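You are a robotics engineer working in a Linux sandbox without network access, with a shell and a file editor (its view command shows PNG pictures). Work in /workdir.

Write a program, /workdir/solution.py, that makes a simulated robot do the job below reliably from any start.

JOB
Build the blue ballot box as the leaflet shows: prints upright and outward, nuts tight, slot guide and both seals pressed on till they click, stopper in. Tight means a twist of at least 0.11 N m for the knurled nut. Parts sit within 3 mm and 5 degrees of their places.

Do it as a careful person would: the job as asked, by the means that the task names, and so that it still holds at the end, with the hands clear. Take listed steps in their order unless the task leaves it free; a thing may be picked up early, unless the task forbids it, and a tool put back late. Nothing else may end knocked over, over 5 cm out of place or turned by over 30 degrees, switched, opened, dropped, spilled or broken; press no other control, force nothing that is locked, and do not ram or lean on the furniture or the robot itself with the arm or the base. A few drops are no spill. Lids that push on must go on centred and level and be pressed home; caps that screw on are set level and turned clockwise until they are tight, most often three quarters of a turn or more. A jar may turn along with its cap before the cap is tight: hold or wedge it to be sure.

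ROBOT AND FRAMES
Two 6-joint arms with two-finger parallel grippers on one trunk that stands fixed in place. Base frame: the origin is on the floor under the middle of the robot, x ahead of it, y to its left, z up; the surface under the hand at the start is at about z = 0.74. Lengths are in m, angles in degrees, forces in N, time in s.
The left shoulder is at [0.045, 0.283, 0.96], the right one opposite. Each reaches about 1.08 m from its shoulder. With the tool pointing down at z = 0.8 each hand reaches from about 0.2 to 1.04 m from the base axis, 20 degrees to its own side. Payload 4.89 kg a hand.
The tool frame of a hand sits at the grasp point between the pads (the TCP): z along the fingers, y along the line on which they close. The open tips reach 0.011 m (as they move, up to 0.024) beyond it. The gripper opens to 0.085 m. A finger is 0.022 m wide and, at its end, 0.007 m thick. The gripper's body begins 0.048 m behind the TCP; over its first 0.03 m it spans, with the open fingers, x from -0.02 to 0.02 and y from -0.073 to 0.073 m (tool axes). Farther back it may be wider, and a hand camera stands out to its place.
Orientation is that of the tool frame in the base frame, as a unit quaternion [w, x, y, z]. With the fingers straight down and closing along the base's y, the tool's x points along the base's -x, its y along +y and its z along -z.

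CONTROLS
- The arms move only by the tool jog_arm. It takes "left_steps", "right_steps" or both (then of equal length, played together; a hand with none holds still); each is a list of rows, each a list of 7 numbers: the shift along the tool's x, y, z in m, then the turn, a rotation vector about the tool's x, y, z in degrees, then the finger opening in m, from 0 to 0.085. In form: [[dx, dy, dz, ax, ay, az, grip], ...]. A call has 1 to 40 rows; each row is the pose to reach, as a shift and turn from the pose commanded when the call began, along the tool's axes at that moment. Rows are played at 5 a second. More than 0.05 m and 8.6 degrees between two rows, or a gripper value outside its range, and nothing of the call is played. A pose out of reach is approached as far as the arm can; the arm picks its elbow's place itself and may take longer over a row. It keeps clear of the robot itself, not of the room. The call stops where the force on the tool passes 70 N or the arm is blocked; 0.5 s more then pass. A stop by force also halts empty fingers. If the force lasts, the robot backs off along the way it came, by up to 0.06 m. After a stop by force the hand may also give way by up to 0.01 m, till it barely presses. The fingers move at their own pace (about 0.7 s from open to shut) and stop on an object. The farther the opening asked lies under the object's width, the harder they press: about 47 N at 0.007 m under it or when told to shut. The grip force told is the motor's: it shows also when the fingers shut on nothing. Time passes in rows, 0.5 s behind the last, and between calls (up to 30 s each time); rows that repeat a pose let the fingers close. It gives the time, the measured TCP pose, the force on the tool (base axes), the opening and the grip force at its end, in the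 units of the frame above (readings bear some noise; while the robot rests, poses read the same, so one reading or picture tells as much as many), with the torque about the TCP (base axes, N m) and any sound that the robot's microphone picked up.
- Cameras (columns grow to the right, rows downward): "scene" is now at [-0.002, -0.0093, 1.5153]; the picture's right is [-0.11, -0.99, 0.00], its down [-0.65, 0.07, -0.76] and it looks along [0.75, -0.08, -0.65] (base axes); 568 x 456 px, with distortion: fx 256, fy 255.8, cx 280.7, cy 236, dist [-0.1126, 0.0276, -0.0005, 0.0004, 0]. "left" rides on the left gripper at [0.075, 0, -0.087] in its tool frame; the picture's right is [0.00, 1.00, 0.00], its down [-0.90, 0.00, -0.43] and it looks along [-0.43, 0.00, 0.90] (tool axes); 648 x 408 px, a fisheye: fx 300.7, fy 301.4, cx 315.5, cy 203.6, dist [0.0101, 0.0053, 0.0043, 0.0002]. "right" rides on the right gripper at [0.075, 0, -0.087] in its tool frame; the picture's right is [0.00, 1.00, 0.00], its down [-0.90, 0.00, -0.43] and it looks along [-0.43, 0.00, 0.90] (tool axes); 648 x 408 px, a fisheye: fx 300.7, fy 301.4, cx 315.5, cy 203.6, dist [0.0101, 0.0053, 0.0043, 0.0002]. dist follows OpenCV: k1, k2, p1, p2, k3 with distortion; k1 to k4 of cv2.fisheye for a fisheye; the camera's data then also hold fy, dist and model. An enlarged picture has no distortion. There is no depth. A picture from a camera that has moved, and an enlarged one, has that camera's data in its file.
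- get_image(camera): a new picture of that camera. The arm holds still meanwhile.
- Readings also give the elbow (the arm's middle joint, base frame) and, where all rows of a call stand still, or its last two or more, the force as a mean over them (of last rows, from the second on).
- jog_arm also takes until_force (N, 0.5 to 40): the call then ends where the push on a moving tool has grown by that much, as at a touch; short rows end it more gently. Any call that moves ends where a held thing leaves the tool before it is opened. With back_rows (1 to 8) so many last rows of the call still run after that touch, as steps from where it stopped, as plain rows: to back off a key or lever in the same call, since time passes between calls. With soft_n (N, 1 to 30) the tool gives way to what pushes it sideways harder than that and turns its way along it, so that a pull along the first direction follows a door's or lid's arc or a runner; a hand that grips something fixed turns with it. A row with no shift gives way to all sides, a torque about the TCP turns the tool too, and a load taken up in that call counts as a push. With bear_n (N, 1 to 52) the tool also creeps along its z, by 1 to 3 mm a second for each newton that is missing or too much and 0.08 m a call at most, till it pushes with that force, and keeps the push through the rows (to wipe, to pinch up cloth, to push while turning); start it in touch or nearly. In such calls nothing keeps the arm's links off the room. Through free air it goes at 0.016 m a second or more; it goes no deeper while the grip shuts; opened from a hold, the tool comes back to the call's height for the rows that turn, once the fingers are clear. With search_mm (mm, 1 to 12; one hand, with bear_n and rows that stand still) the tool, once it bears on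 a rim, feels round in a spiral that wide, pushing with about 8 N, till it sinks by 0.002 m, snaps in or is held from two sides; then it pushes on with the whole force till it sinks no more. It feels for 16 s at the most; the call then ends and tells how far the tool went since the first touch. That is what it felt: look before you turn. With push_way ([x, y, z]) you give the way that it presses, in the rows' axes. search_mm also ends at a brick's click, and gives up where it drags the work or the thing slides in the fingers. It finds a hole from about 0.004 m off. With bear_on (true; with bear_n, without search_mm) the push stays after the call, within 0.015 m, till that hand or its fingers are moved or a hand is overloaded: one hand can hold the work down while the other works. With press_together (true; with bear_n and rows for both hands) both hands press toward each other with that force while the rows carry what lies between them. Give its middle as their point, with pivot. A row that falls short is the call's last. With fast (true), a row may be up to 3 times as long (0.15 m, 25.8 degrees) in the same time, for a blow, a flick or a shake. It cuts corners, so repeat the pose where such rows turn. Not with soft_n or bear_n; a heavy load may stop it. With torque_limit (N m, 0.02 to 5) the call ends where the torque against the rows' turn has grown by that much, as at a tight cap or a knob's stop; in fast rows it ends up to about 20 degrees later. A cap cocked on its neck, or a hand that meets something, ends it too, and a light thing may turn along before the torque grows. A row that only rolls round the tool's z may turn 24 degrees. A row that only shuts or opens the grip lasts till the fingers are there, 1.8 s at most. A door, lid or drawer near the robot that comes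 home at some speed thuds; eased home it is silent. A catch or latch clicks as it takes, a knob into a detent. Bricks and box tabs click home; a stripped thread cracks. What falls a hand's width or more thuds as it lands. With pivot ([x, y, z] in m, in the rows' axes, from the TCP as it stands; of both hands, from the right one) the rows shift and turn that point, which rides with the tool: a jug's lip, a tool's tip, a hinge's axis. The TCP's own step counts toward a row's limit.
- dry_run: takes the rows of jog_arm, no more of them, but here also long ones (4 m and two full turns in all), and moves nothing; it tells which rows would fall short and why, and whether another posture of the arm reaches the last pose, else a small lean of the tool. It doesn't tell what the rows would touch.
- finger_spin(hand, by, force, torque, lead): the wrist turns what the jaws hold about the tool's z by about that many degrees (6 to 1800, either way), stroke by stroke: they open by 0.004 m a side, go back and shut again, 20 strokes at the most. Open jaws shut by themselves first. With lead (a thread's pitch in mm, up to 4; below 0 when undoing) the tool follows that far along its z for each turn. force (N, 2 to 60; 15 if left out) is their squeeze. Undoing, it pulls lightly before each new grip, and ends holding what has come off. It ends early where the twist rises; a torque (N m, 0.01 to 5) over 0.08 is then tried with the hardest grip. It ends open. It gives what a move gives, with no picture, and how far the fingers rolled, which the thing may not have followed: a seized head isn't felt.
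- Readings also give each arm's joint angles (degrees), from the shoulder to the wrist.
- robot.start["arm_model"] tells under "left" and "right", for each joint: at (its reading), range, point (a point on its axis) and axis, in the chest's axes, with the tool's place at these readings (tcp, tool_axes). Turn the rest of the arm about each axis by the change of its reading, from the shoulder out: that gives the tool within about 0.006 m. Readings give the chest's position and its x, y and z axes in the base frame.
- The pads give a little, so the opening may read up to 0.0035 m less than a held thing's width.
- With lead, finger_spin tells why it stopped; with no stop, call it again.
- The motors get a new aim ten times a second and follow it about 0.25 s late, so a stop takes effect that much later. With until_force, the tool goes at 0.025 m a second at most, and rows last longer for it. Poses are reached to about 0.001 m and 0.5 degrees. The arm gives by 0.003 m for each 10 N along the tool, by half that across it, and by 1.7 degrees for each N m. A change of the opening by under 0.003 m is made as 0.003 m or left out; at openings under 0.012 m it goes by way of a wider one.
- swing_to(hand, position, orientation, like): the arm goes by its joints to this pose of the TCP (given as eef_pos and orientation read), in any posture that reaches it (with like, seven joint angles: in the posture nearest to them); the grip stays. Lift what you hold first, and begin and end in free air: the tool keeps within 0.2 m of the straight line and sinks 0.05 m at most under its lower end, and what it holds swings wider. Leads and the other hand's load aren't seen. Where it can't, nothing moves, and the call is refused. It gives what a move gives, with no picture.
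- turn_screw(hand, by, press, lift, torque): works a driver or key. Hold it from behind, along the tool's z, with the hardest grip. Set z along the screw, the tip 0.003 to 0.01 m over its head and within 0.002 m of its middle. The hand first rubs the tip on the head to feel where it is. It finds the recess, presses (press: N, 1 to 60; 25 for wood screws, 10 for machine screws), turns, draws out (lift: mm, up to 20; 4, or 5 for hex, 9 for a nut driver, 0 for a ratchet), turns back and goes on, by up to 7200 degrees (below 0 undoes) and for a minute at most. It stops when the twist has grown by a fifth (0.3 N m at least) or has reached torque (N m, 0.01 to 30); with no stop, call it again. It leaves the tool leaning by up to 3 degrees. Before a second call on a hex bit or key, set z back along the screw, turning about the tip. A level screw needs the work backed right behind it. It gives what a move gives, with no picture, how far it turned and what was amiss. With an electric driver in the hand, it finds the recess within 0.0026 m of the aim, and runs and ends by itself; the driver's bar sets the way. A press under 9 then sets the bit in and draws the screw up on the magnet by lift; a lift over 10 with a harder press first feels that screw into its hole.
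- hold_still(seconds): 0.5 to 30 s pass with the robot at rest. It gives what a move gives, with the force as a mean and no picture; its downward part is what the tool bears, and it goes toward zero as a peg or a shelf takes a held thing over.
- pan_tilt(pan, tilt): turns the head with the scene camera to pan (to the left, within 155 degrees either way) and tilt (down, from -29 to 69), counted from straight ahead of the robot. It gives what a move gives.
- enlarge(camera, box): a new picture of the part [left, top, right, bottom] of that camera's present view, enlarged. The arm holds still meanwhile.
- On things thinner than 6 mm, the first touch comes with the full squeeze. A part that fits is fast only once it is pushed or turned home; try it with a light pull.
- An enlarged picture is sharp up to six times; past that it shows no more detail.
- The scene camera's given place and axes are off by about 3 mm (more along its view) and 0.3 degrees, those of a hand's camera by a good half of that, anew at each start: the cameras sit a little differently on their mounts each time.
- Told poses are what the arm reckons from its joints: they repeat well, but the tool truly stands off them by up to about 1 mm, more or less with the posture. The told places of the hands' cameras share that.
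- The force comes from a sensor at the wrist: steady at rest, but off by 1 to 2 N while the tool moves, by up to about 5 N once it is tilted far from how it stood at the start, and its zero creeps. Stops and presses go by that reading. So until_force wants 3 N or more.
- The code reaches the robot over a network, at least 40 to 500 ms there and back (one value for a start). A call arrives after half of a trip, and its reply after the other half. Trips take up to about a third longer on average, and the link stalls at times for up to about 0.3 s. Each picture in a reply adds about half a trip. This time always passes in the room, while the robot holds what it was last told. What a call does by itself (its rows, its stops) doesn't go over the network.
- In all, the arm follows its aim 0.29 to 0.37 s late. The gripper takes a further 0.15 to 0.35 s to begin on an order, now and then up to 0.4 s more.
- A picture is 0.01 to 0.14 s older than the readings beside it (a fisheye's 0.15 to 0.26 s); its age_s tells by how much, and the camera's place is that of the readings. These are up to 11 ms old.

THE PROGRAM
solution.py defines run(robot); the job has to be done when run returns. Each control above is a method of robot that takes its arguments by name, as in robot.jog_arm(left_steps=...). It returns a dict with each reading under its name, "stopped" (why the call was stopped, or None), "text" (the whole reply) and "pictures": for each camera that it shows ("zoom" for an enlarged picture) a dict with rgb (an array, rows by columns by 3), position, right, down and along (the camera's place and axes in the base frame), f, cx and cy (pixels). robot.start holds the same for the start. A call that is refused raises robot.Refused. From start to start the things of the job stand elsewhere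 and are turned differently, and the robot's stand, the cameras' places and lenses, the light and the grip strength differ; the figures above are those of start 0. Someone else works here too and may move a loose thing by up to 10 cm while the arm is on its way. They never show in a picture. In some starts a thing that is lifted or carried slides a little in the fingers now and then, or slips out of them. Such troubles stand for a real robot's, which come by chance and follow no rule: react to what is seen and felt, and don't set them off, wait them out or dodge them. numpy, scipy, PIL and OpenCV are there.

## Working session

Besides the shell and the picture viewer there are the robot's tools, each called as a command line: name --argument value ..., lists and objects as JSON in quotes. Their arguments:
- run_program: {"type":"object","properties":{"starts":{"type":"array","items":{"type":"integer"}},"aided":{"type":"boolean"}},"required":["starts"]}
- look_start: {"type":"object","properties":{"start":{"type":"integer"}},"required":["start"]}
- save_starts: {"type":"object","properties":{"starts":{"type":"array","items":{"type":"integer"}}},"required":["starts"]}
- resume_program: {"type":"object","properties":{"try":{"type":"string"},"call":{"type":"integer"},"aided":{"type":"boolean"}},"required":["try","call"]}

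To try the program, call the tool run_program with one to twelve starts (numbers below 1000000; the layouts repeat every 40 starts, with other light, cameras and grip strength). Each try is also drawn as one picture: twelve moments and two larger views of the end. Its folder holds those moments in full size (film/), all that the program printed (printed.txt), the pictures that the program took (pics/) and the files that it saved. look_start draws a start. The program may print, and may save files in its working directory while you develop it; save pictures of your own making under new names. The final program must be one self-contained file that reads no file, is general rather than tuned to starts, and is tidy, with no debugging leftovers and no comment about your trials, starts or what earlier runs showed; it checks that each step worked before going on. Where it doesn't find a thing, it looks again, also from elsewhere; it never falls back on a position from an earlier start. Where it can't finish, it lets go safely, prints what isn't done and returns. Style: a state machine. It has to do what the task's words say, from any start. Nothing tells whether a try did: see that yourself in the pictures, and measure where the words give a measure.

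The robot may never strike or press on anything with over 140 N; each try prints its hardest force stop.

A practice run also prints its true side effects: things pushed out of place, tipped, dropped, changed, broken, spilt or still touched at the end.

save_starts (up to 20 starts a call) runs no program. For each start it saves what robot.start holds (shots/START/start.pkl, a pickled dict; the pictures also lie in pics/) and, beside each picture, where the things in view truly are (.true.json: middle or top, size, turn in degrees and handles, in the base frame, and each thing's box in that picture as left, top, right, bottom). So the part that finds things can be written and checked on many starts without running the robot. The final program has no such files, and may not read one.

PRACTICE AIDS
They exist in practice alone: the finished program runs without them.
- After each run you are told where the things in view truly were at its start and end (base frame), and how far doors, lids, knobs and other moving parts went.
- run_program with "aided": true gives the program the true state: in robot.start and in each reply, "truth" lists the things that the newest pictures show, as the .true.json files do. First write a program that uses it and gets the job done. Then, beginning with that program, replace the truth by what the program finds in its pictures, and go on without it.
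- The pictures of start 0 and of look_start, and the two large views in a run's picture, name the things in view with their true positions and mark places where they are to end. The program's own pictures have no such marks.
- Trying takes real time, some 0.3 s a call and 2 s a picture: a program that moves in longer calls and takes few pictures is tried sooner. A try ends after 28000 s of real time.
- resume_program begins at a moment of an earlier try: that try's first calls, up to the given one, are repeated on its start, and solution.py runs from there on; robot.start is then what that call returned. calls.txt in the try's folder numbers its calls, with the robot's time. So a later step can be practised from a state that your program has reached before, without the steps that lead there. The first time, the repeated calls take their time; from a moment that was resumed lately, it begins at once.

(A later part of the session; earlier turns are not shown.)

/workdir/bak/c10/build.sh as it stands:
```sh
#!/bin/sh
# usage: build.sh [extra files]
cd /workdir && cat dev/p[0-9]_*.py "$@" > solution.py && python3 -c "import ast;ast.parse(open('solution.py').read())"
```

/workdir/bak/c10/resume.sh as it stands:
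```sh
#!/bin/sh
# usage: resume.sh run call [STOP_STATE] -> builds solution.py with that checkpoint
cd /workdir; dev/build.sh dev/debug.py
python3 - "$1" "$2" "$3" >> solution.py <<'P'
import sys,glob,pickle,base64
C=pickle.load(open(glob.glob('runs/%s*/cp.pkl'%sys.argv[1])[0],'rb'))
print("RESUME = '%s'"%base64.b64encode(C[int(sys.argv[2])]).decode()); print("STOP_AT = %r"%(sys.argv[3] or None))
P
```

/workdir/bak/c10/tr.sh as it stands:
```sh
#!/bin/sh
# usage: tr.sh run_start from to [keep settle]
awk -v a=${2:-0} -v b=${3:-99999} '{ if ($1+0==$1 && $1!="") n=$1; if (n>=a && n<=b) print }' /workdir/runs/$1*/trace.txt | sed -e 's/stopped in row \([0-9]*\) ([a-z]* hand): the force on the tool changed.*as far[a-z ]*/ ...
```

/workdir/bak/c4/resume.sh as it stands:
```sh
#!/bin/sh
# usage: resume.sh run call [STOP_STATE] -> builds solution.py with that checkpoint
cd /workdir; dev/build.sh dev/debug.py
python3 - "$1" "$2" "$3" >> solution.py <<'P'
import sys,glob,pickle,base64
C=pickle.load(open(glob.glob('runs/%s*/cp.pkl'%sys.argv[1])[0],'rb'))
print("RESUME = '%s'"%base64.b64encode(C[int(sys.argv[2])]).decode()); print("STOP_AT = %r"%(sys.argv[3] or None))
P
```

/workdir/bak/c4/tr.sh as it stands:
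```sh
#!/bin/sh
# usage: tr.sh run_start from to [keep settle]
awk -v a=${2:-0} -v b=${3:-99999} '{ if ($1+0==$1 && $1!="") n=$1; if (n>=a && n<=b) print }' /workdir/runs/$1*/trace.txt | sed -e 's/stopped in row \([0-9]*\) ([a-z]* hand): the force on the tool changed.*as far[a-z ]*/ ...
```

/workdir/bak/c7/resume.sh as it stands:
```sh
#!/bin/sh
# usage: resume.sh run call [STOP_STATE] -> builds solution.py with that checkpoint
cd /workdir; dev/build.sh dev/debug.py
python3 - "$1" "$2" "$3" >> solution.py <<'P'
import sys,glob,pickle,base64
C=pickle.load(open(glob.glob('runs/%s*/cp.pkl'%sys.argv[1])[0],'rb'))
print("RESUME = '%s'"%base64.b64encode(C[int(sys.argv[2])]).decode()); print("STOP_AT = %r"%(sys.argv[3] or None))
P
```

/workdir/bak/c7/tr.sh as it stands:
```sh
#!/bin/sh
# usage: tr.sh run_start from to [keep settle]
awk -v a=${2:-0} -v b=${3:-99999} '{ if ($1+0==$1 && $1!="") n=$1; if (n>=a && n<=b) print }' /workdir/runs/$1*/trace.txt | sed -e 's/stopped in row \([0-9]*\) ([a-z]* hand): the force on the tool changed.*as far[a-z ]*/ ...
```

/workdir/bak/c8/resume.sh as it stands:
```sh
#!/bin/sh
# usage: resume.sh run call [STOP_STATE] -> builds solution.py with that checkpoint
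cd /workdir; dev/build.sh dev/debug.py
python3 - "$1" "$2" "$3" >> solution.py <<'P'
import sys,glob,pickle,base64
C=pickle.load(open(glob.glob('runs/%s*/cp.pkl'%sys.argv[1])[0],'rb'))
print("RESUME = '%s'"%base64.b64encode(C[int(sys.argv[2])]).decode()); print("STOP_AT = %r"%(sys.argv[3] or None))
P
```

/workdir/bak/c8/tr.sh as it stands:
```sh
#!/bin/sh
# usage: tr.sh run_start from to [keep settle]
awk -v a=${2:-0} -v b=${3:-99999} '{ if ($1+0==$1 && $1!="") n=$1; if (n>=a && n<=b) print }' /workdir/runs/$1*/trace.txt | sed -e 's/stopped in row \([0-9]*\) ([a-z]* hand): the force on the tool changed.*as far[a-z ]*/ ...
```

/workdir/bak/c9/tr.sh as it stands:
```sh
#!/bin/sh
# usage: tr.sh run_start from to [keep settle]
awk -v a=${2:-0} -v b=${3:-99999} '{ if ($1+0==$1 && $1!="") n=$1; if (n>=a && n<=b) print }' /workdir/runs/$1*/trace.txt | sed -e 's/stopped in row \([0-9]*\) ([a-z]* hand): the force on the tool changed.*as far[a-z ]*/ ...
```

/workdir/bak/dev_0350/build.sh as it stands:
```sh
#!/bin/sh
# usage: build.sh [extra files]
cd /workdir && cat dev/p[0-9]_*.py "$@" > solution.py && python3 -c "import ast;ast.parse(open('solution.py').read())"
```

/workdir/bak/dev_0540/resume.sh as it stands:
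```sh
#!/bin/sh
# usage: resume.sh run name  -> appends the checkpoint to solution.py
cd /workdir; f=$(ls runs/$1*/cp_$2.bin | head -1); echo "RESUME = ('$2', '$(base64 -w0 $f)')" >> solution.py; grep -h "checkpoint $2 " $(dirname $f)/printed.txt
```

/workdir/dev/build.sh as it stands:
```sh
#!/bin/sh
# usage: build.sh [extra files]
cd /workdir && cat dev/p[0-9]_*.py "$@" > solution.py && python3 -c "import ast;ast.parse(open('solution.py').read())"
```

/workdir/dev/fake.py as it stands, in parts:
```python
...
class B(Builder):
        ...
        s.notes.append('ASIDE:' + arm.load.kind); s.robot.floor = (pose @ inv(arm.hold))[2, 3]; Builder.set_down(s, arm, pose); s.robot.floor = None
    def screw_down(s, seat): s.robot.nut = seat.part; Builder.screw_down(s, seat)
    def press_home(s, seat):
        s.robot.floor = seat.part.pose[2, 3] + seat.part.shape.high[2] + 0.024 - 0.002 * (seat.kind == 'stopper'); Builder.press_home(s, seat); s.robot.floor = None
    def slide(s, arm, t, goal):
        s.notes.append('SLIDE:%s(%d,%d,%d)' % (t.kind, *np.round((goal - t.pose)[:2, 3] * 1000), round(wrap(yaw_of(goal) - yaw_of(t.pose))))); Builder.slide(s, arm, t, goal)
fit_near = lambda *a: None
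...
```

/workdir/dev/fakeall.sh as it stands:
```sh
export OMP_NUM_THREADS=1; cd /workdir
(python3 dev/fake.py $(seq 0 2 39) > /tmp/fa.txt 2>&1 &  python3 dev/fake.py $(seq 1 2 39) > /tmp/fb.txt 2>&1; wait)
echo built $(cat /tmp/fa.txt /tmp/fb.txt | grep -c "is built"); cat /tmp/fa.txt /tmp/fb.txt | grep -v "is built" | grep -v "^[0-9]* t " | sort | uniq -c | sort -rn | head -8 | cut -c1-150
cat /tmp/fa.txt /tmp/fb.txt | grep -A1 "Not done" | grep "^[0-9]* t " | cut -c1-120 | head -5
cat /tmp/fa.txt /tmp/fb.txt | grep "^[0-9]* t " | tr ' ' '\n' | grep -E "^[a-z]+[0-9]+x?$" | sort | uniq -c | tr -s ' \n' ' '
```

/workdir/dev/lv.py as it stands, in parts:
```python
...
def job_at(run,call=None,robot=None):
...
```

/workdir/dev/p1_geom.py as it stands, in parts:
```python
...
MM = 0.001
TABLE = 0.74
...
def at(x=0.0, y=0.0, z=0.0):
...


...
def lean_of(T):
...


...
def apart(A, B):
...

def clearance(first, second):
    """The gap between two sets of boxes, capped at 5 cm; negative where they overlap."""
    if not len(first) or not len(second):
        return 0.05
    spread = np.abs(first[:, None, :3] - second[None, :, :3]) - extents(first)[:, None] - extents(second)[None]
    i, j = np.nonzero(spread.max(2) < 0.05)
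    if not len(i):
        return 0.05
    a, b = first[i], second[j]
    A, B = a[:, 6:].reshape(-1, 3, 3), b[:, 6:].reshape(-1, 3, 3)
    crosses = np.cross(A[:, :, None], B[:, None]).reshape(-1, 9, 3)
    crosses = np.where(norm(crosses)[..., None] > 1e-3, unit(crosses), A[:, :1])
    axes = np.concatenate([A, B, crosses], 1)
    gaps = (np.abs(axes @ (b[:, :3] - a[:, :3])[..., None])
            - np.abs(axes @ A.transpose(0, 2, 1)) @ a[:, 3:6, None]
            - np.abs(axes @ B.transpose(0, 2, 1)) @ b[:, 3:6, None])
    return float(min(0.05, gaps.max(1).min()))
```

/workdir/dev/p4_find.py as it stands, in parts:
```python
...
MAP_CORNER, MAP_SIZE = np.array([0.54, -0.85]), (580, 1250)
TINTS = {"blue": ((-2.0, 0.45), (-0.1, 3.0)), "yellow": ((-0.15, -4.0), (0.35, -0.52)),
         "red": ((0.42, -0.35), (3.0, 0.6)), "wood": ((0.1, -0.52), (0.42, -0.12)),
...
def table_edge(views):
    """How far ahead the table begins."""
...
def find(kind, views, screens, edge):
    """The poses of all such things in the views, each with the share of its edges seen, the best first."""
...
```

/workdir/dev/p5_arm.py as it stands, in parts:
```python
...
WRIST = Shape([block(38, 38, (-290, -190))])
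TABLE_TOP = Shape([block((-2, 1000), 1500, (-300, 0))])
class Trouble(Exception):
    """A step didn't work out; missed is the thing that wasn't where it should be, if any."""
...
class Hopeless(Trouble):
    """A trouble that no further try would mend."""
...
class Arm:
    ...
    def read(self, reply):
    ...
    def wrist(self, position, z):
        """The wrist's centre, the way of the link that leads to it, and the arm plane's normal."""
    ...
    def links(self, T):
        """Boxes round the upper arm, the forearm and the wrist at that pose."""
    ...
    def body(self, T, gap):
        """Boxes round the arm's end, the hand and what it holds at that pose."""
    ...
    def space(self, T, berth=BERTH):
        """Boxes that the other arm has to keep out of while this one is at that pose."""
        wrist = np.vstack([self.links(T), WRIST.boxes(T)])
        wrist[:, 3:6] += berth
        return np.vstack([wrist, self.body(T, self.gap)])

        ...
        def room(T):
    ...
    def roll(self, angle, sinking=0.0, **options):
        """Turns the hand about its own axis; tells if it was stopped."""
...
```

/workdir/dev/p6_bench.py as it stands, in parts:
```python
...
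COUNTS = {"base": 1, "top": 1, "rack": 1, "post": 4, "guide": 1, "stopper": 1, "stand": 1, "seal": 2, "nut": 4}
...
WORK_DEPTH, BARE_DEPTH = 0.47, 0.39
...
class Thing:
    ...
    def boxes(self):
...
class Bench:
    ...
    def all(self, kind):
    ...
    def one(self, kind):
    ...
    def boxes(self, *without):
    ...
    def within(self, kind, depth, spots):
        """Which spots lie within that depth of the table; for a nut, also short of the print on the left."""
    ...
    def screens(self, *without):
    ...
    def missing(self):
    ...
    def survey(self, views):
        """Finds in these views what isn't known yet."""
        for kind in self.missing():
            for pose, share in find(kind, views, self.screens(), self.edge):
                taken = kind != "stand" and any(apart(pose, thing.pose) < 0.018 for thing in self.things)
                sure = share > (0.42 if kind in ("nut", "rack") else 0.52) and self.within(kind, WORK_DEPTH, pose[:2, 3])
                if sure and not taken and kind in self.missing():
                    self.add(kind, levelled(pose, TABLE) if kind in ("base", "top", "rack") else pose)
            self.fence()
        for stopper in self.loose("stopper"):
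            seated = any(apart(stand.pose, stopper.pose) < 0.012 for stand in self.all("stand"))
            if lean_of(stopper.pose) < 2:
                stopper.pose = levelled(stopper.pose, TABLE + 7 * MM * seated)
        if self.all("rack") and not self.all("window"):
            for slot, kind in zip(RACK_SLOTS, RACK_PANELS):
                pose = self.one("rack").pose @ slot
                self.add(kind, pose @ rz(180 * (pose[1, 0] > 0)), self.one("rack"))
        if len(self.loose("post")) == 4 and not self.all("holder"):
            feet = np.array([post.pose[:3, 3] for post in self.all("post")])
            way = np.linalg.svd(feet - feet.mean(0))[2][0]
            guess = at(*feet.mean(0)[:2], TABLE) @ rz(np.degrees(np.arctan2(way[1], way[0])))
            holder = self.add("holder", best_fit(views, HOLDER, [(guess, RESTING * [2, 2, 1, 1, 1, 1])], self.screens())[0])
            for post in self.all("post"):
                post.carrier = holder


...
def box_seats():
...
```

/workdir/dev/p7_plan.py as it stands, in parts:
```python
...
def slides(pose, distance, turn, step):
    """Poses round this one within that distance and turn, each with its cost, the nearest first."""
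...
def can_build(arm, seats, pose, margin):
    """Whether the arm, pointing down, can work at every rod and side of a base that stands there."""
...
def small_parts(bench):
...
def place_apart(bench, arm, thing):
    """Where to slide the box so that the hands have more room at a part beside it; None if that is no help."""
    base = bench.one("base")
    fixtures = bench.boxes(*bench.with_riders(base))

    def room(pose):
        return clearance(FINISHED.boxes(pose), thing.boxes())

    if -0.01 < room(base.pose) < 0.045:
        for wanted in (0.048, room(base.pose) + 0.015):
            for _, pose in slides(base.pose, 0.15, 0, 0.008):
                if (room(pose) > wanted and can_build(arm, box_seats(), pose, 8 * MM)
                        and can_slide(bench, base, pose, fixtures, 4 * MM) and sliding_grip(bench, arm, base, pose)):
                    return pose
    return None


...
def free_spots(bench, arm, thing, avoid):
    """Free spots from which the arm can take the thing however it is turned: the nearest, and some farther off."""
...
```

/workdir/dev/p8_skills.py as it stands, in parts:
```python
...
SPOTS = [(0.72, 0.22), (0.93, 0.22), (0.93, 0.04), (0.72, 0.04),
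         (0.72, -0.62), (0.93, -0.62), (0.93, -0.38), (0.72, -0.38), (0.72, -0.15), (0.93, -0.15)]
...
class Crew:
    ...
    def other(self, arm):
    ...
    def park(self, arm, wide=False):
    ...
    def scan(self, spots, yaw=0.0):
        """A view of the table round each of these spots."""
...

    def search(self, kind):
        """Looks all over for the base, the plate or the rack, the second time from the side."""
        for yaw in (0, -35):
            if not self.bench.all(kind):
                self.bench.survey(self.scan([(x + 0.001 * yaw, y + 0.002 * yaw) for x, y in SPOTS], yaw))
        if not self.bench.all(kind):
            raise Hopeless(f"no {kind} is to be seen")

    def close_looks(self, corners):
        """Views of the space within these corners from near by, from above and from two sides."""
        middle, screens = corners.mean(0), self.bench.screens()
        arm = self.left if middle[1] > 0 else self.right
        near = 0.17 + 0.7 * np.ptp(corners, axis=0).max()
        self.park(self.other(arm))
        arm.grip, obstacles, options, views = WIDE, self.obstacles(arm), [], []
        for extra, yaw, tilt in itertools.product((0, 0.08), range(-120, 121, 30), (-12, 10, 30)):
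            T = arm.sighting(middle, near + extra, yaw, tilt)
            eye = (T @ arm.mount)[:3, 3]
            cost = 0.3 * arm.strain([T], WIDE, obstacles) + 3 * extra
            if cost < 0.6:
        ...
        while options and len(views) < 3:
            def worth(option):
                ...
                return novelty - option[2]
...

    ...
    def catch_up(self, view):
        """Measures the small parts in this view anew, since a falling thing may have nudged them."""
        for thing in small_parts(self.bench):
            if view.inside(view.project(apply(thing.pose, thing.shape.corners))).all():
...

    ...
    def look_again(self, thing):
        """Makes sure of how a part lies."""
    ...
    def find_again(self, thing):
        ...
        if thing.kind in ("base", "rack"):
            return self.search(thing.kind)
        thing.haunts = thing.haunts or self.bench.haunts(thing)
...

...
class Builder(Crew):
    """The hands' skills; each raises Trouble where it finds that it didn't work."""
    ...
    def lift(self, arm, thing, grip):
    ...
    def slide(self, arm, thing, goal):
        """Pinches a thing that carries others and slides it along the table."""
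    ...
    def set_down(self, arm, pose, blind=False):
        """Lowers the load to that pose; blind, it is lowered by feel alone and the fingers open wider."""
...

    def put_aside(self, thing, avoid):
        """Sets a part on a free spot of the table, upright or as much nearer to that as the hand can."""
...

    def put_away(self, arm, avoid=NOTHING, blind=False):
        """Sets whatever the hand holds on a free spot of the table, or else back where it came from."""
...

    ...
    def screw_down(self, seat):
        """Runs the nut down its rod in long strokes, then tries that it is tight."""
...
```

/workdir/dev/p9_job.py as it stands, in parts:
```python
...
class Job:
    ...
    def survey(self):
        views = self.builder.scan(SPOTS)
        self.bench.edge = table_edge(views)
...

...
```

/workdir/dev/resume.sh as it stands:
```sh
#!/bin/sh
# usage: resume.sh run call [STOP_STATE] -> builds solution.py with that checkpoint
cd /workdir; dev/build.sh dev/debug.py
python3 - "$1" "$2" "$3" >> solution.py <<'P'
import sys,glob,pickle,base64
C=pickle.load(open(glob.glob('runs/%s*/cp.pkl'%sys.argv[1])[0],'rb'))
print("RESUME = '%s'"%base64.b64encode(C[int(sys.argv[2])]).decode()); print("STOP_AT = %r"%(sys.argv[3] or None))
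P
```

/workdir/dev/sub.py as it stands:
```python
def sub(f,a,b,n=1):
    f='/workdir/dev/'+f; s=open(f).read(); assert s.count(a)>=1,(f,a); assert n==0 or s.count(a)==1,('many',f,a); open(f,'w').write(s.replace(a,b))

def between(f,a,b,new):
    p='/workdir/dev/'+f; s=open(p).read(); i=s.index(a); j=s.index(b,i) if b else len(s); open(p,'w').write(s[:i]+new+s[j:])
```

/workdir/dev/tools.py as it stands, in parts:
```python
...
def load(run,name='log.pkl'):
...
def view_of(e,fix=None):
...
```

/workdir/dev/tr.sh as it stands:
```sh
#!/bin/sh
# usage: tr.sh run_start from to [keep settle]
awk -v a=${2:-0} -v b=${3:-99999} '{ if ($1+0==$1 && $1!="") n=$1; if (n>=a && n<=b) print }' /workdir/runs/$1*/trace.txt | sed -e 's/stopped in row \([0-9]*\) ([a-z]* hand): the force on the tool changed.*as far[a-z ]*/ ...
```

```bash
cd /workdir && export OMP_NUM_THREADS=1 && python3 - <<'E'
exec(open('/workdir/dev/sub.py').read())
sub('p4_find.py','"yellow": ((-0.15, -4.0), (0.35, -0.52))','"yellow": ((-0.15, -4.0), (0.29, -0.41))')
sub('p6_bench.py','''                sure = share > (0.42 if kind in ("nut", "rack") else 0.52) and self.within(kind, WORK_DEPTH, pose[:2, 3])
                if sure and not taken and kind in self.missing():''','''                sure = share > (0.42 if kind in ("nut", "rack", "guide", "stopper") else 0.52)
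                if sure and not taken and self.within(kind, WORK_DEPTH, pose[:2, 3]) and kind in self.missing():''')
sub('p1_geom.py','''def clearance(first, second):''','''def grown(boxes, margin):
    return boxes + np.pad([margin] * 3, (3, 9))


def clearance(first, second):''')
sub('p5_arm.py','''        wrist = np.vstack([self.links(T), WRIST.boxes(T)])
        wrist[:, 3:6] += berth
        return np.vstack([wrist, self.body(T, self.gap)])''','''        return np.vstack([grown(self.links(T), berth), grown(WRIST.boxes(T), berth), self.body(T, self.gap)])''')
sub('p7_plan.py','''        for wanted in (0.048, room(base.pose) + 0.015):
            for _, pose in slides(base.pose, 0.15, 0, 0.008):
                if (room(pose) > wanted and can_build(arm, box_seats(), pose, 8 * MM)''','''        for wanted in (0.048, room(base.pose) + 0.015):
            for distance, pose in slides(base.pose, 0.15, 0, 0.008):
                if (distance > 0.025 and room(pose) > wanted and can_build(arm, box_seats(), pose, 8 * MM)''')
between('p8_skills.py','    def put_aside(self, thing, avoid):','    def put_away(','''    def move_off(self, thing, avoid):
        """Sets a part on a free spot of the table, upright or as much nearer to that as a hand can; tells if one could."""
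        spots, turned_over = free_spots(self.bench, self.right, thing, avoid), lean_of(thing.pose) > 20
        for plan, arm in itertools.product((righting, removal), (self.right, self.left)):
            if choice := spots and plan(arm, thing, spots, self.bench.boxes(thing)):
                self.park(self.other(arm))
                self.lift(arm, thing, choice[0])
                self.set_down(arm, choice[1][-1], blind=plan is removal)
                if turned_over or plan is removal:
                    self.look_again(thing)
                return True
        return False

    def put_aside(self, thing, avoid):
        """Moves a part to a free spot, or else moves what hems it in: another part, or the box."""
        if self.move_off(thing, avoid):
            return
        berth = grown(thing.boxes(), 0.03)
        beside = [each for each in small_parts(self.bench) if each is not thing and clearance(each.boxes(), berth) < 0]
        if not any(self.move_off(each, np.vstack([avoid, berth])) for each in beside):
            if (goal := place_apart(self.bench, self.right, thing)) is None:
                raise Trouble(f"no hand can get at the {thing.kind}", thing)
            self.slide(self.right, self.bench.one("base"), goal)
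        self.look_again(thing)

''')
between('p8_skills.py','    def search(self, kind):','    def close_looks(','''    def search(self, kinds):
        """Looks all over while something of these kinds is missing, the second time from the side."""
        for yaw in (0, -35):
            if set(kinds) & set(self.bench.missing()):
                self.bench.survey(self.scan([(x + 0.001 * yaw, y + 0.002 * yaw) for x, y in SPOTS], yaw))
                self.left.table = self.right.table = TABLE_TOP.boxes(at(self.bench.edge, 0, TABLE))
        for kind in ("base", "top", "rack"):
            if not self.bench.all(kind):
                raise Hopeless(f"no {kind} is to be seen")

''')
sub('p8_skills.py','return self.search(thing.kind)','return self.search([thing.kind])')
sub('p6_bench.py','''        """Finds in these views what isn't known yet."""
''','''        """Finds in these views what isn't known yet."""
        if not self.things:
            self.edge = table_edge(views)
''')
between('p9_job.py','        views = self.builder.scan(SPOTS)','        for thing in small_parts(self.bench):','''        """Finds the things on the table, and takes a closer look at those that don't stand upright."""
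        self.builder.search(COUNTS)
''')
E
grep -n "search" dev/p[0-9]*.py dev/debug.py dev/fake*.py; dev/build.sh
cat > /tmp/g3.py <<'E'
import sys; args=sys.argv[1:]; sys.argv=['x']; exec(open('/workdir/dev/lf.py').read())
import glob,os
for d in sorted(glob.glob('runs/03[456]_*'))[int(args[0])::2]:
    run=os.path.basename(d)
    if not glob.glob(d+'/log00.pkl'): continue
    L=pickle.load(open(d+'/log00.pkl','rb')); views=[view_of(e) for i,e in enumerate(L[:14]) if e['f']<600 or True][:14]
    views=[view_of(e) for i,e in enumerate(L[:12]) if i not in (0,5)]
    C=load(run,'cp.pkl'); b=job_at(run,sorted(C)[1]).bench
    out=run
    for kind in ('guide','stopper'):
        F=find(kind,views,b.screens(*b.all(kind)),b.edge)
        out+=' | %s '%kind+' '.join('%.2f(%s)'%(s, b.all(kind) and round(apart(p,b.one(kind).pose)*1000,1)) for p,s in F)
    print(out,flush=True)
E
(python3 /tmp/g3.py 0 > /tmp/o0 2>&1 & python3 /tmp/g3.py 1 > /tmp/o1 2>&1; wait); cat /tmp/o0 /tmp/o1
```

```text
dev/p3_vision.py:112:    k = np.searchsorted(ends, marks)
dev/p8_skills.py:70:    def search(self, kinds):
dev/p8_skills.py:160:            return self.search([thing.kind])
dev/p9_job.py:44:        self.builder.search(COUNTS)
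dev/debug.py:61:traced(Crew, 'search', lambda s, kind: kind)
034_start2018 | guide 1.00(0.0) | stopper 0.91(0.6)
034_start2028 | guide 0.70(0.0) | stopper 0.87(1.0)
034_start2030 | guide 0.95(0.0) | stopper 0.95(0.4)
034_start2032 | guide 0.91(0.0) | stopper 0.84(1.5)
034_start2034 | guide 0.81(0.0) | stopper 0.95(0.8)
034_start2037 | guide 0.80(0.0) | stopper 0.91(2.0)
035_start3000 | guide 0.52(0.2) | stopper 0.77(0.5)
035_start3002 | guide 0.92(0.0) | stopper 0.78(1.1)
035_start3004 | guide 0.82(0.0) | stopper 0.86(1.2)
035_start3006 | guide 0.81(0.0) | stopper 0.84(0.9)
035_start3008 | guide 0.81(0.0) | stopper 0.84(1.1)
035_start3010 | guide 1.00(0.0) | stopper 0.80(1.0)
036_start3012 | guide 0.88(0.0) | stopper 0.86(0.8)
036_start3014 | guide 0.97(0.0) | stopper 0.82(1.3)
036_start3016 | guide 0.80(0.0) | stopper 0.68(1.1)
036_start3019 | guide 0.81(0.0) | stopper 0.77(0.6)
036_start3021 | guide 0.99(0.0) | stopper 0.92(1.2)
036_start3036 | guide 0.85(0.0) | stopper 0.98(0.5)
034_start2027 | guide 0.55(0.1) | stopper 0.82(0.9)
034_start2029 | guide 1.00(0.0) | stopper 0.77(0.9)
034_start2031 | guide 0.84(0.0) | stopper 0.82(0.6)
034_start2033 | guide 0.82(0.0) | stopper 0.86(0.8)
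034_start2035 | guide 0.86(0.0) | stopper 0.71(1.1)
034_start2038 | guide 0.94(0.0) | stopper 0.97(0.8)
035_start3001 | guide 0.89(0.0) | stopper 0.80(1.0)
035_start3003 | guide 0.88(0.0) | stopper 0.76(7.1)
035_start3005 | guide 0.99(0.0) | stopper 0.75(0.9)
035_start3007 | guide 0.82(0.0) | stopper 0.84(3.5)
035_start3009 | guide 0.92(0.0) | stopper 0.78(0.9)
035_start3011 | guide 0.88(0.0) | stopper 0.83(1.0)
036_start3013 | guide 0.52(1.3) | stopper 0.49([])
036_start3015 | guide 0.99([]) | stopper 0.69(0.9)
036_start3017 | guide 0.82(0.0) | stopper 0.76(0.7)
036_start3020 | guide 1.00(0.0) | stopper 0.83(1.5)
036_start3022 | guide 0.95(0.0) | stopper 0.78(7.2)
036_start3039 | guide 0.88(0.0) | stopper 0.80(1.5)
```

```bash
cd /workdir && export OMP_NUM_THREADS=1 && python3 - <<'E'
exec(open('/workdir/dev/sub.py').read())
sub('p8_skills.py','''                self.left.table = self.right.table = TABLE_TOP.boxes(at(self.bench.edge, 0, TABLE))
''','')
sub('p9_job.py','''        self.builder.search(COUNTS)
''','''        self.builder.search(COUNTS)
        self.builder.left.table = self.builder.right.table = TABLE_TOP.boxes(at(self.bench.edge, 0, TABLE))
''')
sub('fake.py','''    def screw_down(s, seat): s.robot.nut = seat.part; Builder.screw_down(s, seat)''','''    def screw_down(s, seat):
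        s.robot.nut = seat.part; roll = s.right.roll
        def rolled(*a, **k):
            s.robot.width['right'] = 0.0195; return roll(*a, **k)
        s.right.roll = rolled; Builder.screw_down(s, seat); del s.right.roll; s.robot.width['right'] = 0''')
E
sh dev/fakeall.sh
```

```text
built 40
 1 guide30 2 nut15 19 nut20 12 nut30 8 post20 2 post30 1 printed50 8 rack15 6 seal20 3 seal30 1 stopper30 1 stopper45 4 top12 1 top20 1 top24 
```

```bash
cd /workdir && dev/resume.sh 040_start3022 309 SEALS
```

```text
(no output)
```

resume_program --try "040_start3022" --call 309

```text
start 3022: the program ran to its end; ended at 1403 s after 200 calls; force stops 0; side effects: none; picture: runs/041_start3022/film.png
truly, at the start (base frame, m): ballot box base middle [0.783, -0.104, 0.816], turned -97.0 degrees; corner post middle [0.651, 0.242, 0.805], turned -82.0 degrees; corner post middle [0.659, 0.186, 0.805], turned -82.0 degrees; corner post middle [0.666, 0.131, 0.805], turned -82.0 degrees; corner post middle [0.674, 0.075, 0.805], turned -82.0 degrees; window panel middle [0.797, 0.122, 0.803], turned -85.0 degrees; window panel middle [0.833, 0.125, 0.803], turned -85.0 degrees; printed panel middle [0.868, 0.128, 0.803], turned -85.0 degrees; printed panel middle [0.904, 0.131, 0.803], turned -85.0 degrees; ballot box top plate middle [0.915, -0.411, 0.76], turned -96.0 degrees; slot stopper middle [0.768, -0.614, 0.754], turned 145.0 degrees; slot guide middle [0.78, -0.31, 0.749], turned -99.0 degrees; knurled nut middle [0.732, -0.381, 0.747], turned 5.0 degrees; red seal middle [0.648, -0.165, 0.748], turned 23.0 degrees; knurled nut middle [0.684, -0.569, 0.747], turned 91.0 degrees; red seal middle [0.731, -0.689, 0.748], turned -60.0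 degrees
truly, at the end (base frame, m): ballot box base middle [0.769, -0.105, 0.816], turned -97.0 degrees; corner post middle [0.844, -0.023, 0.805], turned -96.0 degrees; corner post middle [0.693, -0.187, 0.805], turned -97.0 degrees; corner post middle [0.714, -0.008, 0.805], turned -97.0 degrees; window panel middle [0.78, -0.015, 0.805], turned 173.0 degrees; printed panel middle [0.834, -0.113, 0.805], turned 83.0 degrees; printed panel middle [0.704, -0.097, 0.805], turned -97.0 degrees; ballot box top plate middle [0.768, -0.104, 0.88], turned 83.0 degrees; slot stopper middle [0.768, -0.614, 0.754], turned 145.0 degrees; knurled nut middle [0.694, -0.187, 0.871], turned 32.0 degrees; red seal middle [0.648, -0.165, 0.748], turned 23.0 degrees; knurled nut middle [0.714, -0.008, 0.871], turned 104.0 degrees; red seal middle [0.731, -0.689, 0.748], turned -60.0 degrees; knurled nut middle [0.844, -0.023, 0.871], turned 8.0 degrees; knurled nut middle [0.823, -0.202, 0.871], turned -86.0 degrees; panel rack middle [0.85, 0.126, 0.755], turned -85.0 degrees
 509 1403.3 end wall 972 cpu 118
```

```bash
cd /workdir && dev/tr.sh 041_start3022 300 700 | head -120
```

```text
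 309 0.0 == NUTS wall 44 cpu 0
 309 0.0 put_aside nut 0.7645 -0.2670 0.7483 yaw 172.17 lean 90.05
 309 0.0 stand_by right guide at 0.7848 -0.3117 0.7395 yaw 74.67 lean 0.01 tilt 0 spare 14
 312 842.4 see v0 guide [0.85, 0.82] [1.7 0.1 -0.5] [-0.1 0. -0.1]
 314 850.3 pinch -> gap 0.0281
 315 852.1 set_down 0.8285 -0.4800 0.7400 yaw -15.33 lean 0.00
 317 855.7 see v1 other [0.87] [-0.3 0.2 0.1] [-0. -0. 0.1]
 319 860.7 ! right row 10 (right hand): touch [-0.9 0. 0.4] z 0.7719 gap 0.0281
 321 864.0 inspect nut 0.7645 -0.2670 0.7483 yaw 172.17 lean 90.05
 328 875.6 fallen nut ['v2', 'v3', 'v4'] hints 1 0.57 0.7643 -0.2670 0.7485 yaw -7.27 lean 89.99 cpu 7.3
 328 875.6 inspect -> 0.7643 -0.2670 0.7485 yaw -7.27 lean 89.99
 328 875.6 put_aside nut 0.7643 -0.2670 0.7485 yaw -7.27 lean 89.99
 328 875.6 stand_by right nut at 0.7643 -0.2670 0.7485 yaw -7.27 lean 89.99 tilt 15 spare 14
 331 894.3 see v5 nut [0.86, 0.82] [0.2 -0.6 0.8] [0.1 0.9 0.2]
 333 901.0 pinch -> gap 0.0139
 334 902.7 set_down 0.8868 -0.3530 0.7538 yaw -7.27 lean 90.00
 336 906.3 see v6 other [0.86] [0.1 0.1 0.1] [0.2 0.4 -0.5]
 340 914.9 inspect nut 0.8868 -0.3530 0.7538 yaw -7.27 lean 90.00
 346 925.4 fallen nut ['v7', 'v8', 'v9'] hints 1 0.58 0.8881 -0.3531 0.7485 yaw 83.44 lean 90.06 cpu 6.9
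 346 925.4 inspect -> 0.8881 -0.3531 0.7485 yaw 83.44 lean 90.06
 346 925.4 put_aside nut 0.8881 -0.3531 0.7485 yaw 83.44 lean 90.06
 346 925.4 stand_by right nut at 0.8881 -0.3531 0.7485 yaw 83.44 lean 90.06 tilt 45 spare 14
 349 942.0 see v10 nut [0.94] [0.1 0.4 0.4] [0.3 -0. 0. ]
 351 948.5 pinch -> gap 0.0184
 352 950.3 set_down 0.6859 -0.3600 0.7400 yaw -6.56 lean 0.00
 355 956.3 see v11 other [1.0] [0.9 -0. 2.4] [0.2 1.4 0. ]
 357 961.2 ! right row 9 (right hand): touch [-2.1 0.3 1.2] z 0.7645 gap 0.0184
 359 964.8 inspect nut 0.6859 -0.3600 0.7400 yaw -6.56 lean 0.00
 366 979.7 fallen nut ['v12', 'v13', 'v14'] hints 1 0.66 0.6859 -0.3592 0.7393 yaw 0.00 lean 0.08 cpu 7.0
 366 979.7 inspect -> 0.6859 -0.3592 0.7393 yaw 0.00 lean 0.08
 366 979.7 stand_by right nut at 0.6859 -0.3592 0.7393 yaw 0.00 lean 0.08 tilt 0 spare 14
 369 991.9 see v15 nut [0.83, 0.83] [0.6 -0.3 -0.1] [-0. 0. 0.]
 371 999.3 pinch -> gap 0.0187
 374 1004.5 see v16 top [0.95] [-0.7 0.6 -0.2] [0. 0.1 0.6]
 375 1004.5 see v17 other [0.82, 0.82] [0.7 -0.4 0.4] [0.3 0.4 -0. ]
 376 1004.5 see v18 other [0.87] [1.5 -0.6 0.1] [-0. 0. 0.]
 379 1015.4 insert -> [0.6 -0.6 4.3] [0.4 0. 0.1]
 382 1019.4 see v19 nut [0.73, 0.68] [-0. -0.6 -0.6] [0. 0.1 0. ]
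 386 1027.4 see v20 nut [0.79, 0.77] [-0. -0. -0.6] [-0. -0.1 -0. ]
 390 1039.2 see v21 nut [0.8, 0.8] [-0.1 0.2 0. ] [-0. -0.1 0. ]
 393 1050.3 see v22 nut [0.8, 0.79] [0.2 -0.3 -0.2] [-0. -0.1 0. ]
 396 1061.1 see v23 nut [0.8, 0.8] [0.2 0.1 0.4] [-0. -0.1 0. ]
 400 1073.2 see v24 nut [0.78, 0.78] [-0.3 -0.3 -0.3] [-0. -0.1 0. ]
 403 1084.0 see v25 nut [0.79, 0.8] [-0.2 0.1 -0.1] [-0. -0.1 0. ]
 406 1094.6 see v26 nut [0.8, 0.81] [0.2 -0.2 0. ] [-0. -0. 0.]
 407 1101.0 ! right row 15 (right hand): the torque grew by the amount asked [-1. -0.2 -0.2] z 0.8916 gap 0.0184
 409 1104.8 see v27 nut [0.82, 0.82] [-0. 0.2 -0.1] [-0. -0.1 0. ]
 411 1121.3 ! right stopped: the twist at the wrist rose to the torque asked for [-0.2 0. 0. ] z 0.8916 gap 0.0283
 413 1124.6 screw_down -> 0.8231 -0.2009 0.8638 yaw -6.52 lean 0.00
 413 1124.6 == NUTS wall 475 cpu 73
 413 1124.6 stand_by right nut at 0.7306 -0.3808 0.7399 yaw 0.00 lean 0.01 tilt 0 spare 14
 416 1130.2 see v28 nut [0.83, 0.82] [1.4 0. -0.7] [0. 0.1 0. ]
 418 1137.2 pinch -> gap 0.0184
 421 1142.2 see v29 top [0.8, 0.8] [0.2 -0.9 -0.4] [0. 0.1 -0.4]
 422 1142.2 see v30 other [0.82, 0.83] [-0.1 -0.2 0.7] [-0.1 0.3 -0. ]
 423 1142.2 see v31 other [0.95] [1. -0.9 0.1] [0. 0. 0.]
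 427 1154.6 insert -> [0. -0.2 4.3] [0.2 0.1 -0.1]
 430 1158.7 see v32 nut [0.86] [-0. -0.2 -1. ] [-0. 0.1 0. ]
 434 1165.8 see v33 nut [0.8, 0.82] [0.4 0.1 -0.6] [-0. -0.1 -0. ]
 437 1176.6 see v34 nut [0.8, 0.8] [-0.5 0.2 -0.1] [-0. -0.1 0. ]
 440 1187.5 see v35 nut [0.84, 0.83] [0.4 0.1 -0.2] [-0. -0.1 0. ]
 443 1198.1 see v36 nut [0.82, 0.83] [-0.1 -0.1 0.1] [-0. -0.1 -0. ]
 446 1208.9 see v37 nut [0.83, 0.83] [-0.1 -0.1 -0.3] [-0. -0.1 -0. ]
 450 1220.9 see v38 nut [0.79, 0.8] [0. 0.1 0.3] [-0. -0.1 -0. ]
 453 1231.9 see v39 nut [0.83, 0.82] [-0. -0.1 -0.1] [-0. -0.1 -0. ]
 454 1238.5 ! right row 15 (right hand): the torque grew by the amount asked [-0.6 0.5 -0.6] z 0.8915 gap 0.0187
 456 1242.5 see v40 nut [0.82, 0.82] [0.1 -0.1 -0.4] [-0. -0.1 -0. ]
 458 1259.4 ! right stopped: the twist at the wrist rose to the torque asked for [-0.6 0.7 0.2] z 0.8916 gap 0.0295
 460 1263.0 screw_down -> 0.6933 -0.1862 0.8635 yaw 38.12 lean 0.00
 460 1263.0 == NUTS wall 719 cpu 97
 460 1263.0 stand_by right nut at 0.8487 -0.2538 0.7400 yaw 0.00 lean 0.00 tilt 20 spare 14
 463 1267.7 see v41 nut [0.87] [0.6 0.7 -0.2] [-0.1 0. 0. ]
 465 1274.4 pinch -> gap 0.0184
 468 1280.6 see v42 top [0.91] [-1.2 -0.2 -0.2] [-0.1 0.1 0.1]
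 469 1280.6 see v43 other [0.92] [-1. -0.6 1. ] [0.7 -1. 0. ]
 470 1280.6 see v44 other [0.97] [1. -1.2 0.1] [0. 0. -0.]
 476 1293.5 insert -> [0.1 0.8 4.2] [0.2 0. -0. ]
 479 1297.5 see v45 nut [0.84, 0.83] [0.2 0.4 -0.5] [-0. 0.1 -0. ]
 483 1305.7 see v46 nut [0.82, 0.82] [0.3 0.3 -0.7] [-0. -0.1 0. ]
 487 1317.8 see v47 nut [0.8, 0.81] [0.1 -0.2 -0.1] [-0. -0.1 -0. ]
 490 1328.6 see v48 nut [0.81, 0.82] [0.3 -0.1 0. ] [0. -0.1 0. ]
 493 1339.3 see v49 nut [0.82, 0.82] [-0.2 0.1 -0. ] [-0. -0.1 0. ]
 496 1349.9 see v50 nut [0.8, 0.8] [-0.2 0.3 -0. ] [-0. -0.1 0. ]
 499 1361.0 see v51 nut [0.81, 0.81] [0. -0.1 0.1] [0. -0.1 0. ]
 502 1371.7 see v52 nut [0.81, 0.81] [0.1 -0.4 0.1] [-0. -0.1 0. ]
 503 1378.2 ! right row 15 (right hand): the torque grew by the amount asked [0. 0.1 -1.1] z 0.8915 gap 0.0192
 505 1382.2 see v53 nut [0.78, 0.79] [0.2 0.3 -0.8] [0. -0.1 -0. ]
 507 1399.7 ! right stopped: the twist at the wrist rose to the torque asked for [-0.9 0.5 0.2] z 0.8916 gap 0.0304
 509 1403.3 screw_down -> 0.8434 -0.0225 0.8634 yaw -51.80 lean 0.00
 509 1403.3 == NUTS wall 972 cpu 118
 509 1403.3 end wall 972 cpu 118
```

```bash
cd /workdir && grep -h "torque grew" runs/03[3-6]_*/trace.txt | awk '{print $NF}' | sort | uniq -c | head -8; dev/build.sh dev/debug.py; cp dev/p[0-9]_*.py bak/c12/; df -h /workdir | tail -1; du -sh runs
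```

```text
     10 0.0183
      8 0.0184
     20 0.0185
     24 0.0187
     30 0.0188
     10 0.0189
     12 0.0191
     14 0.0192
/dev/vda        252G  8.3G   73G  11% /
6.6G	runs
```

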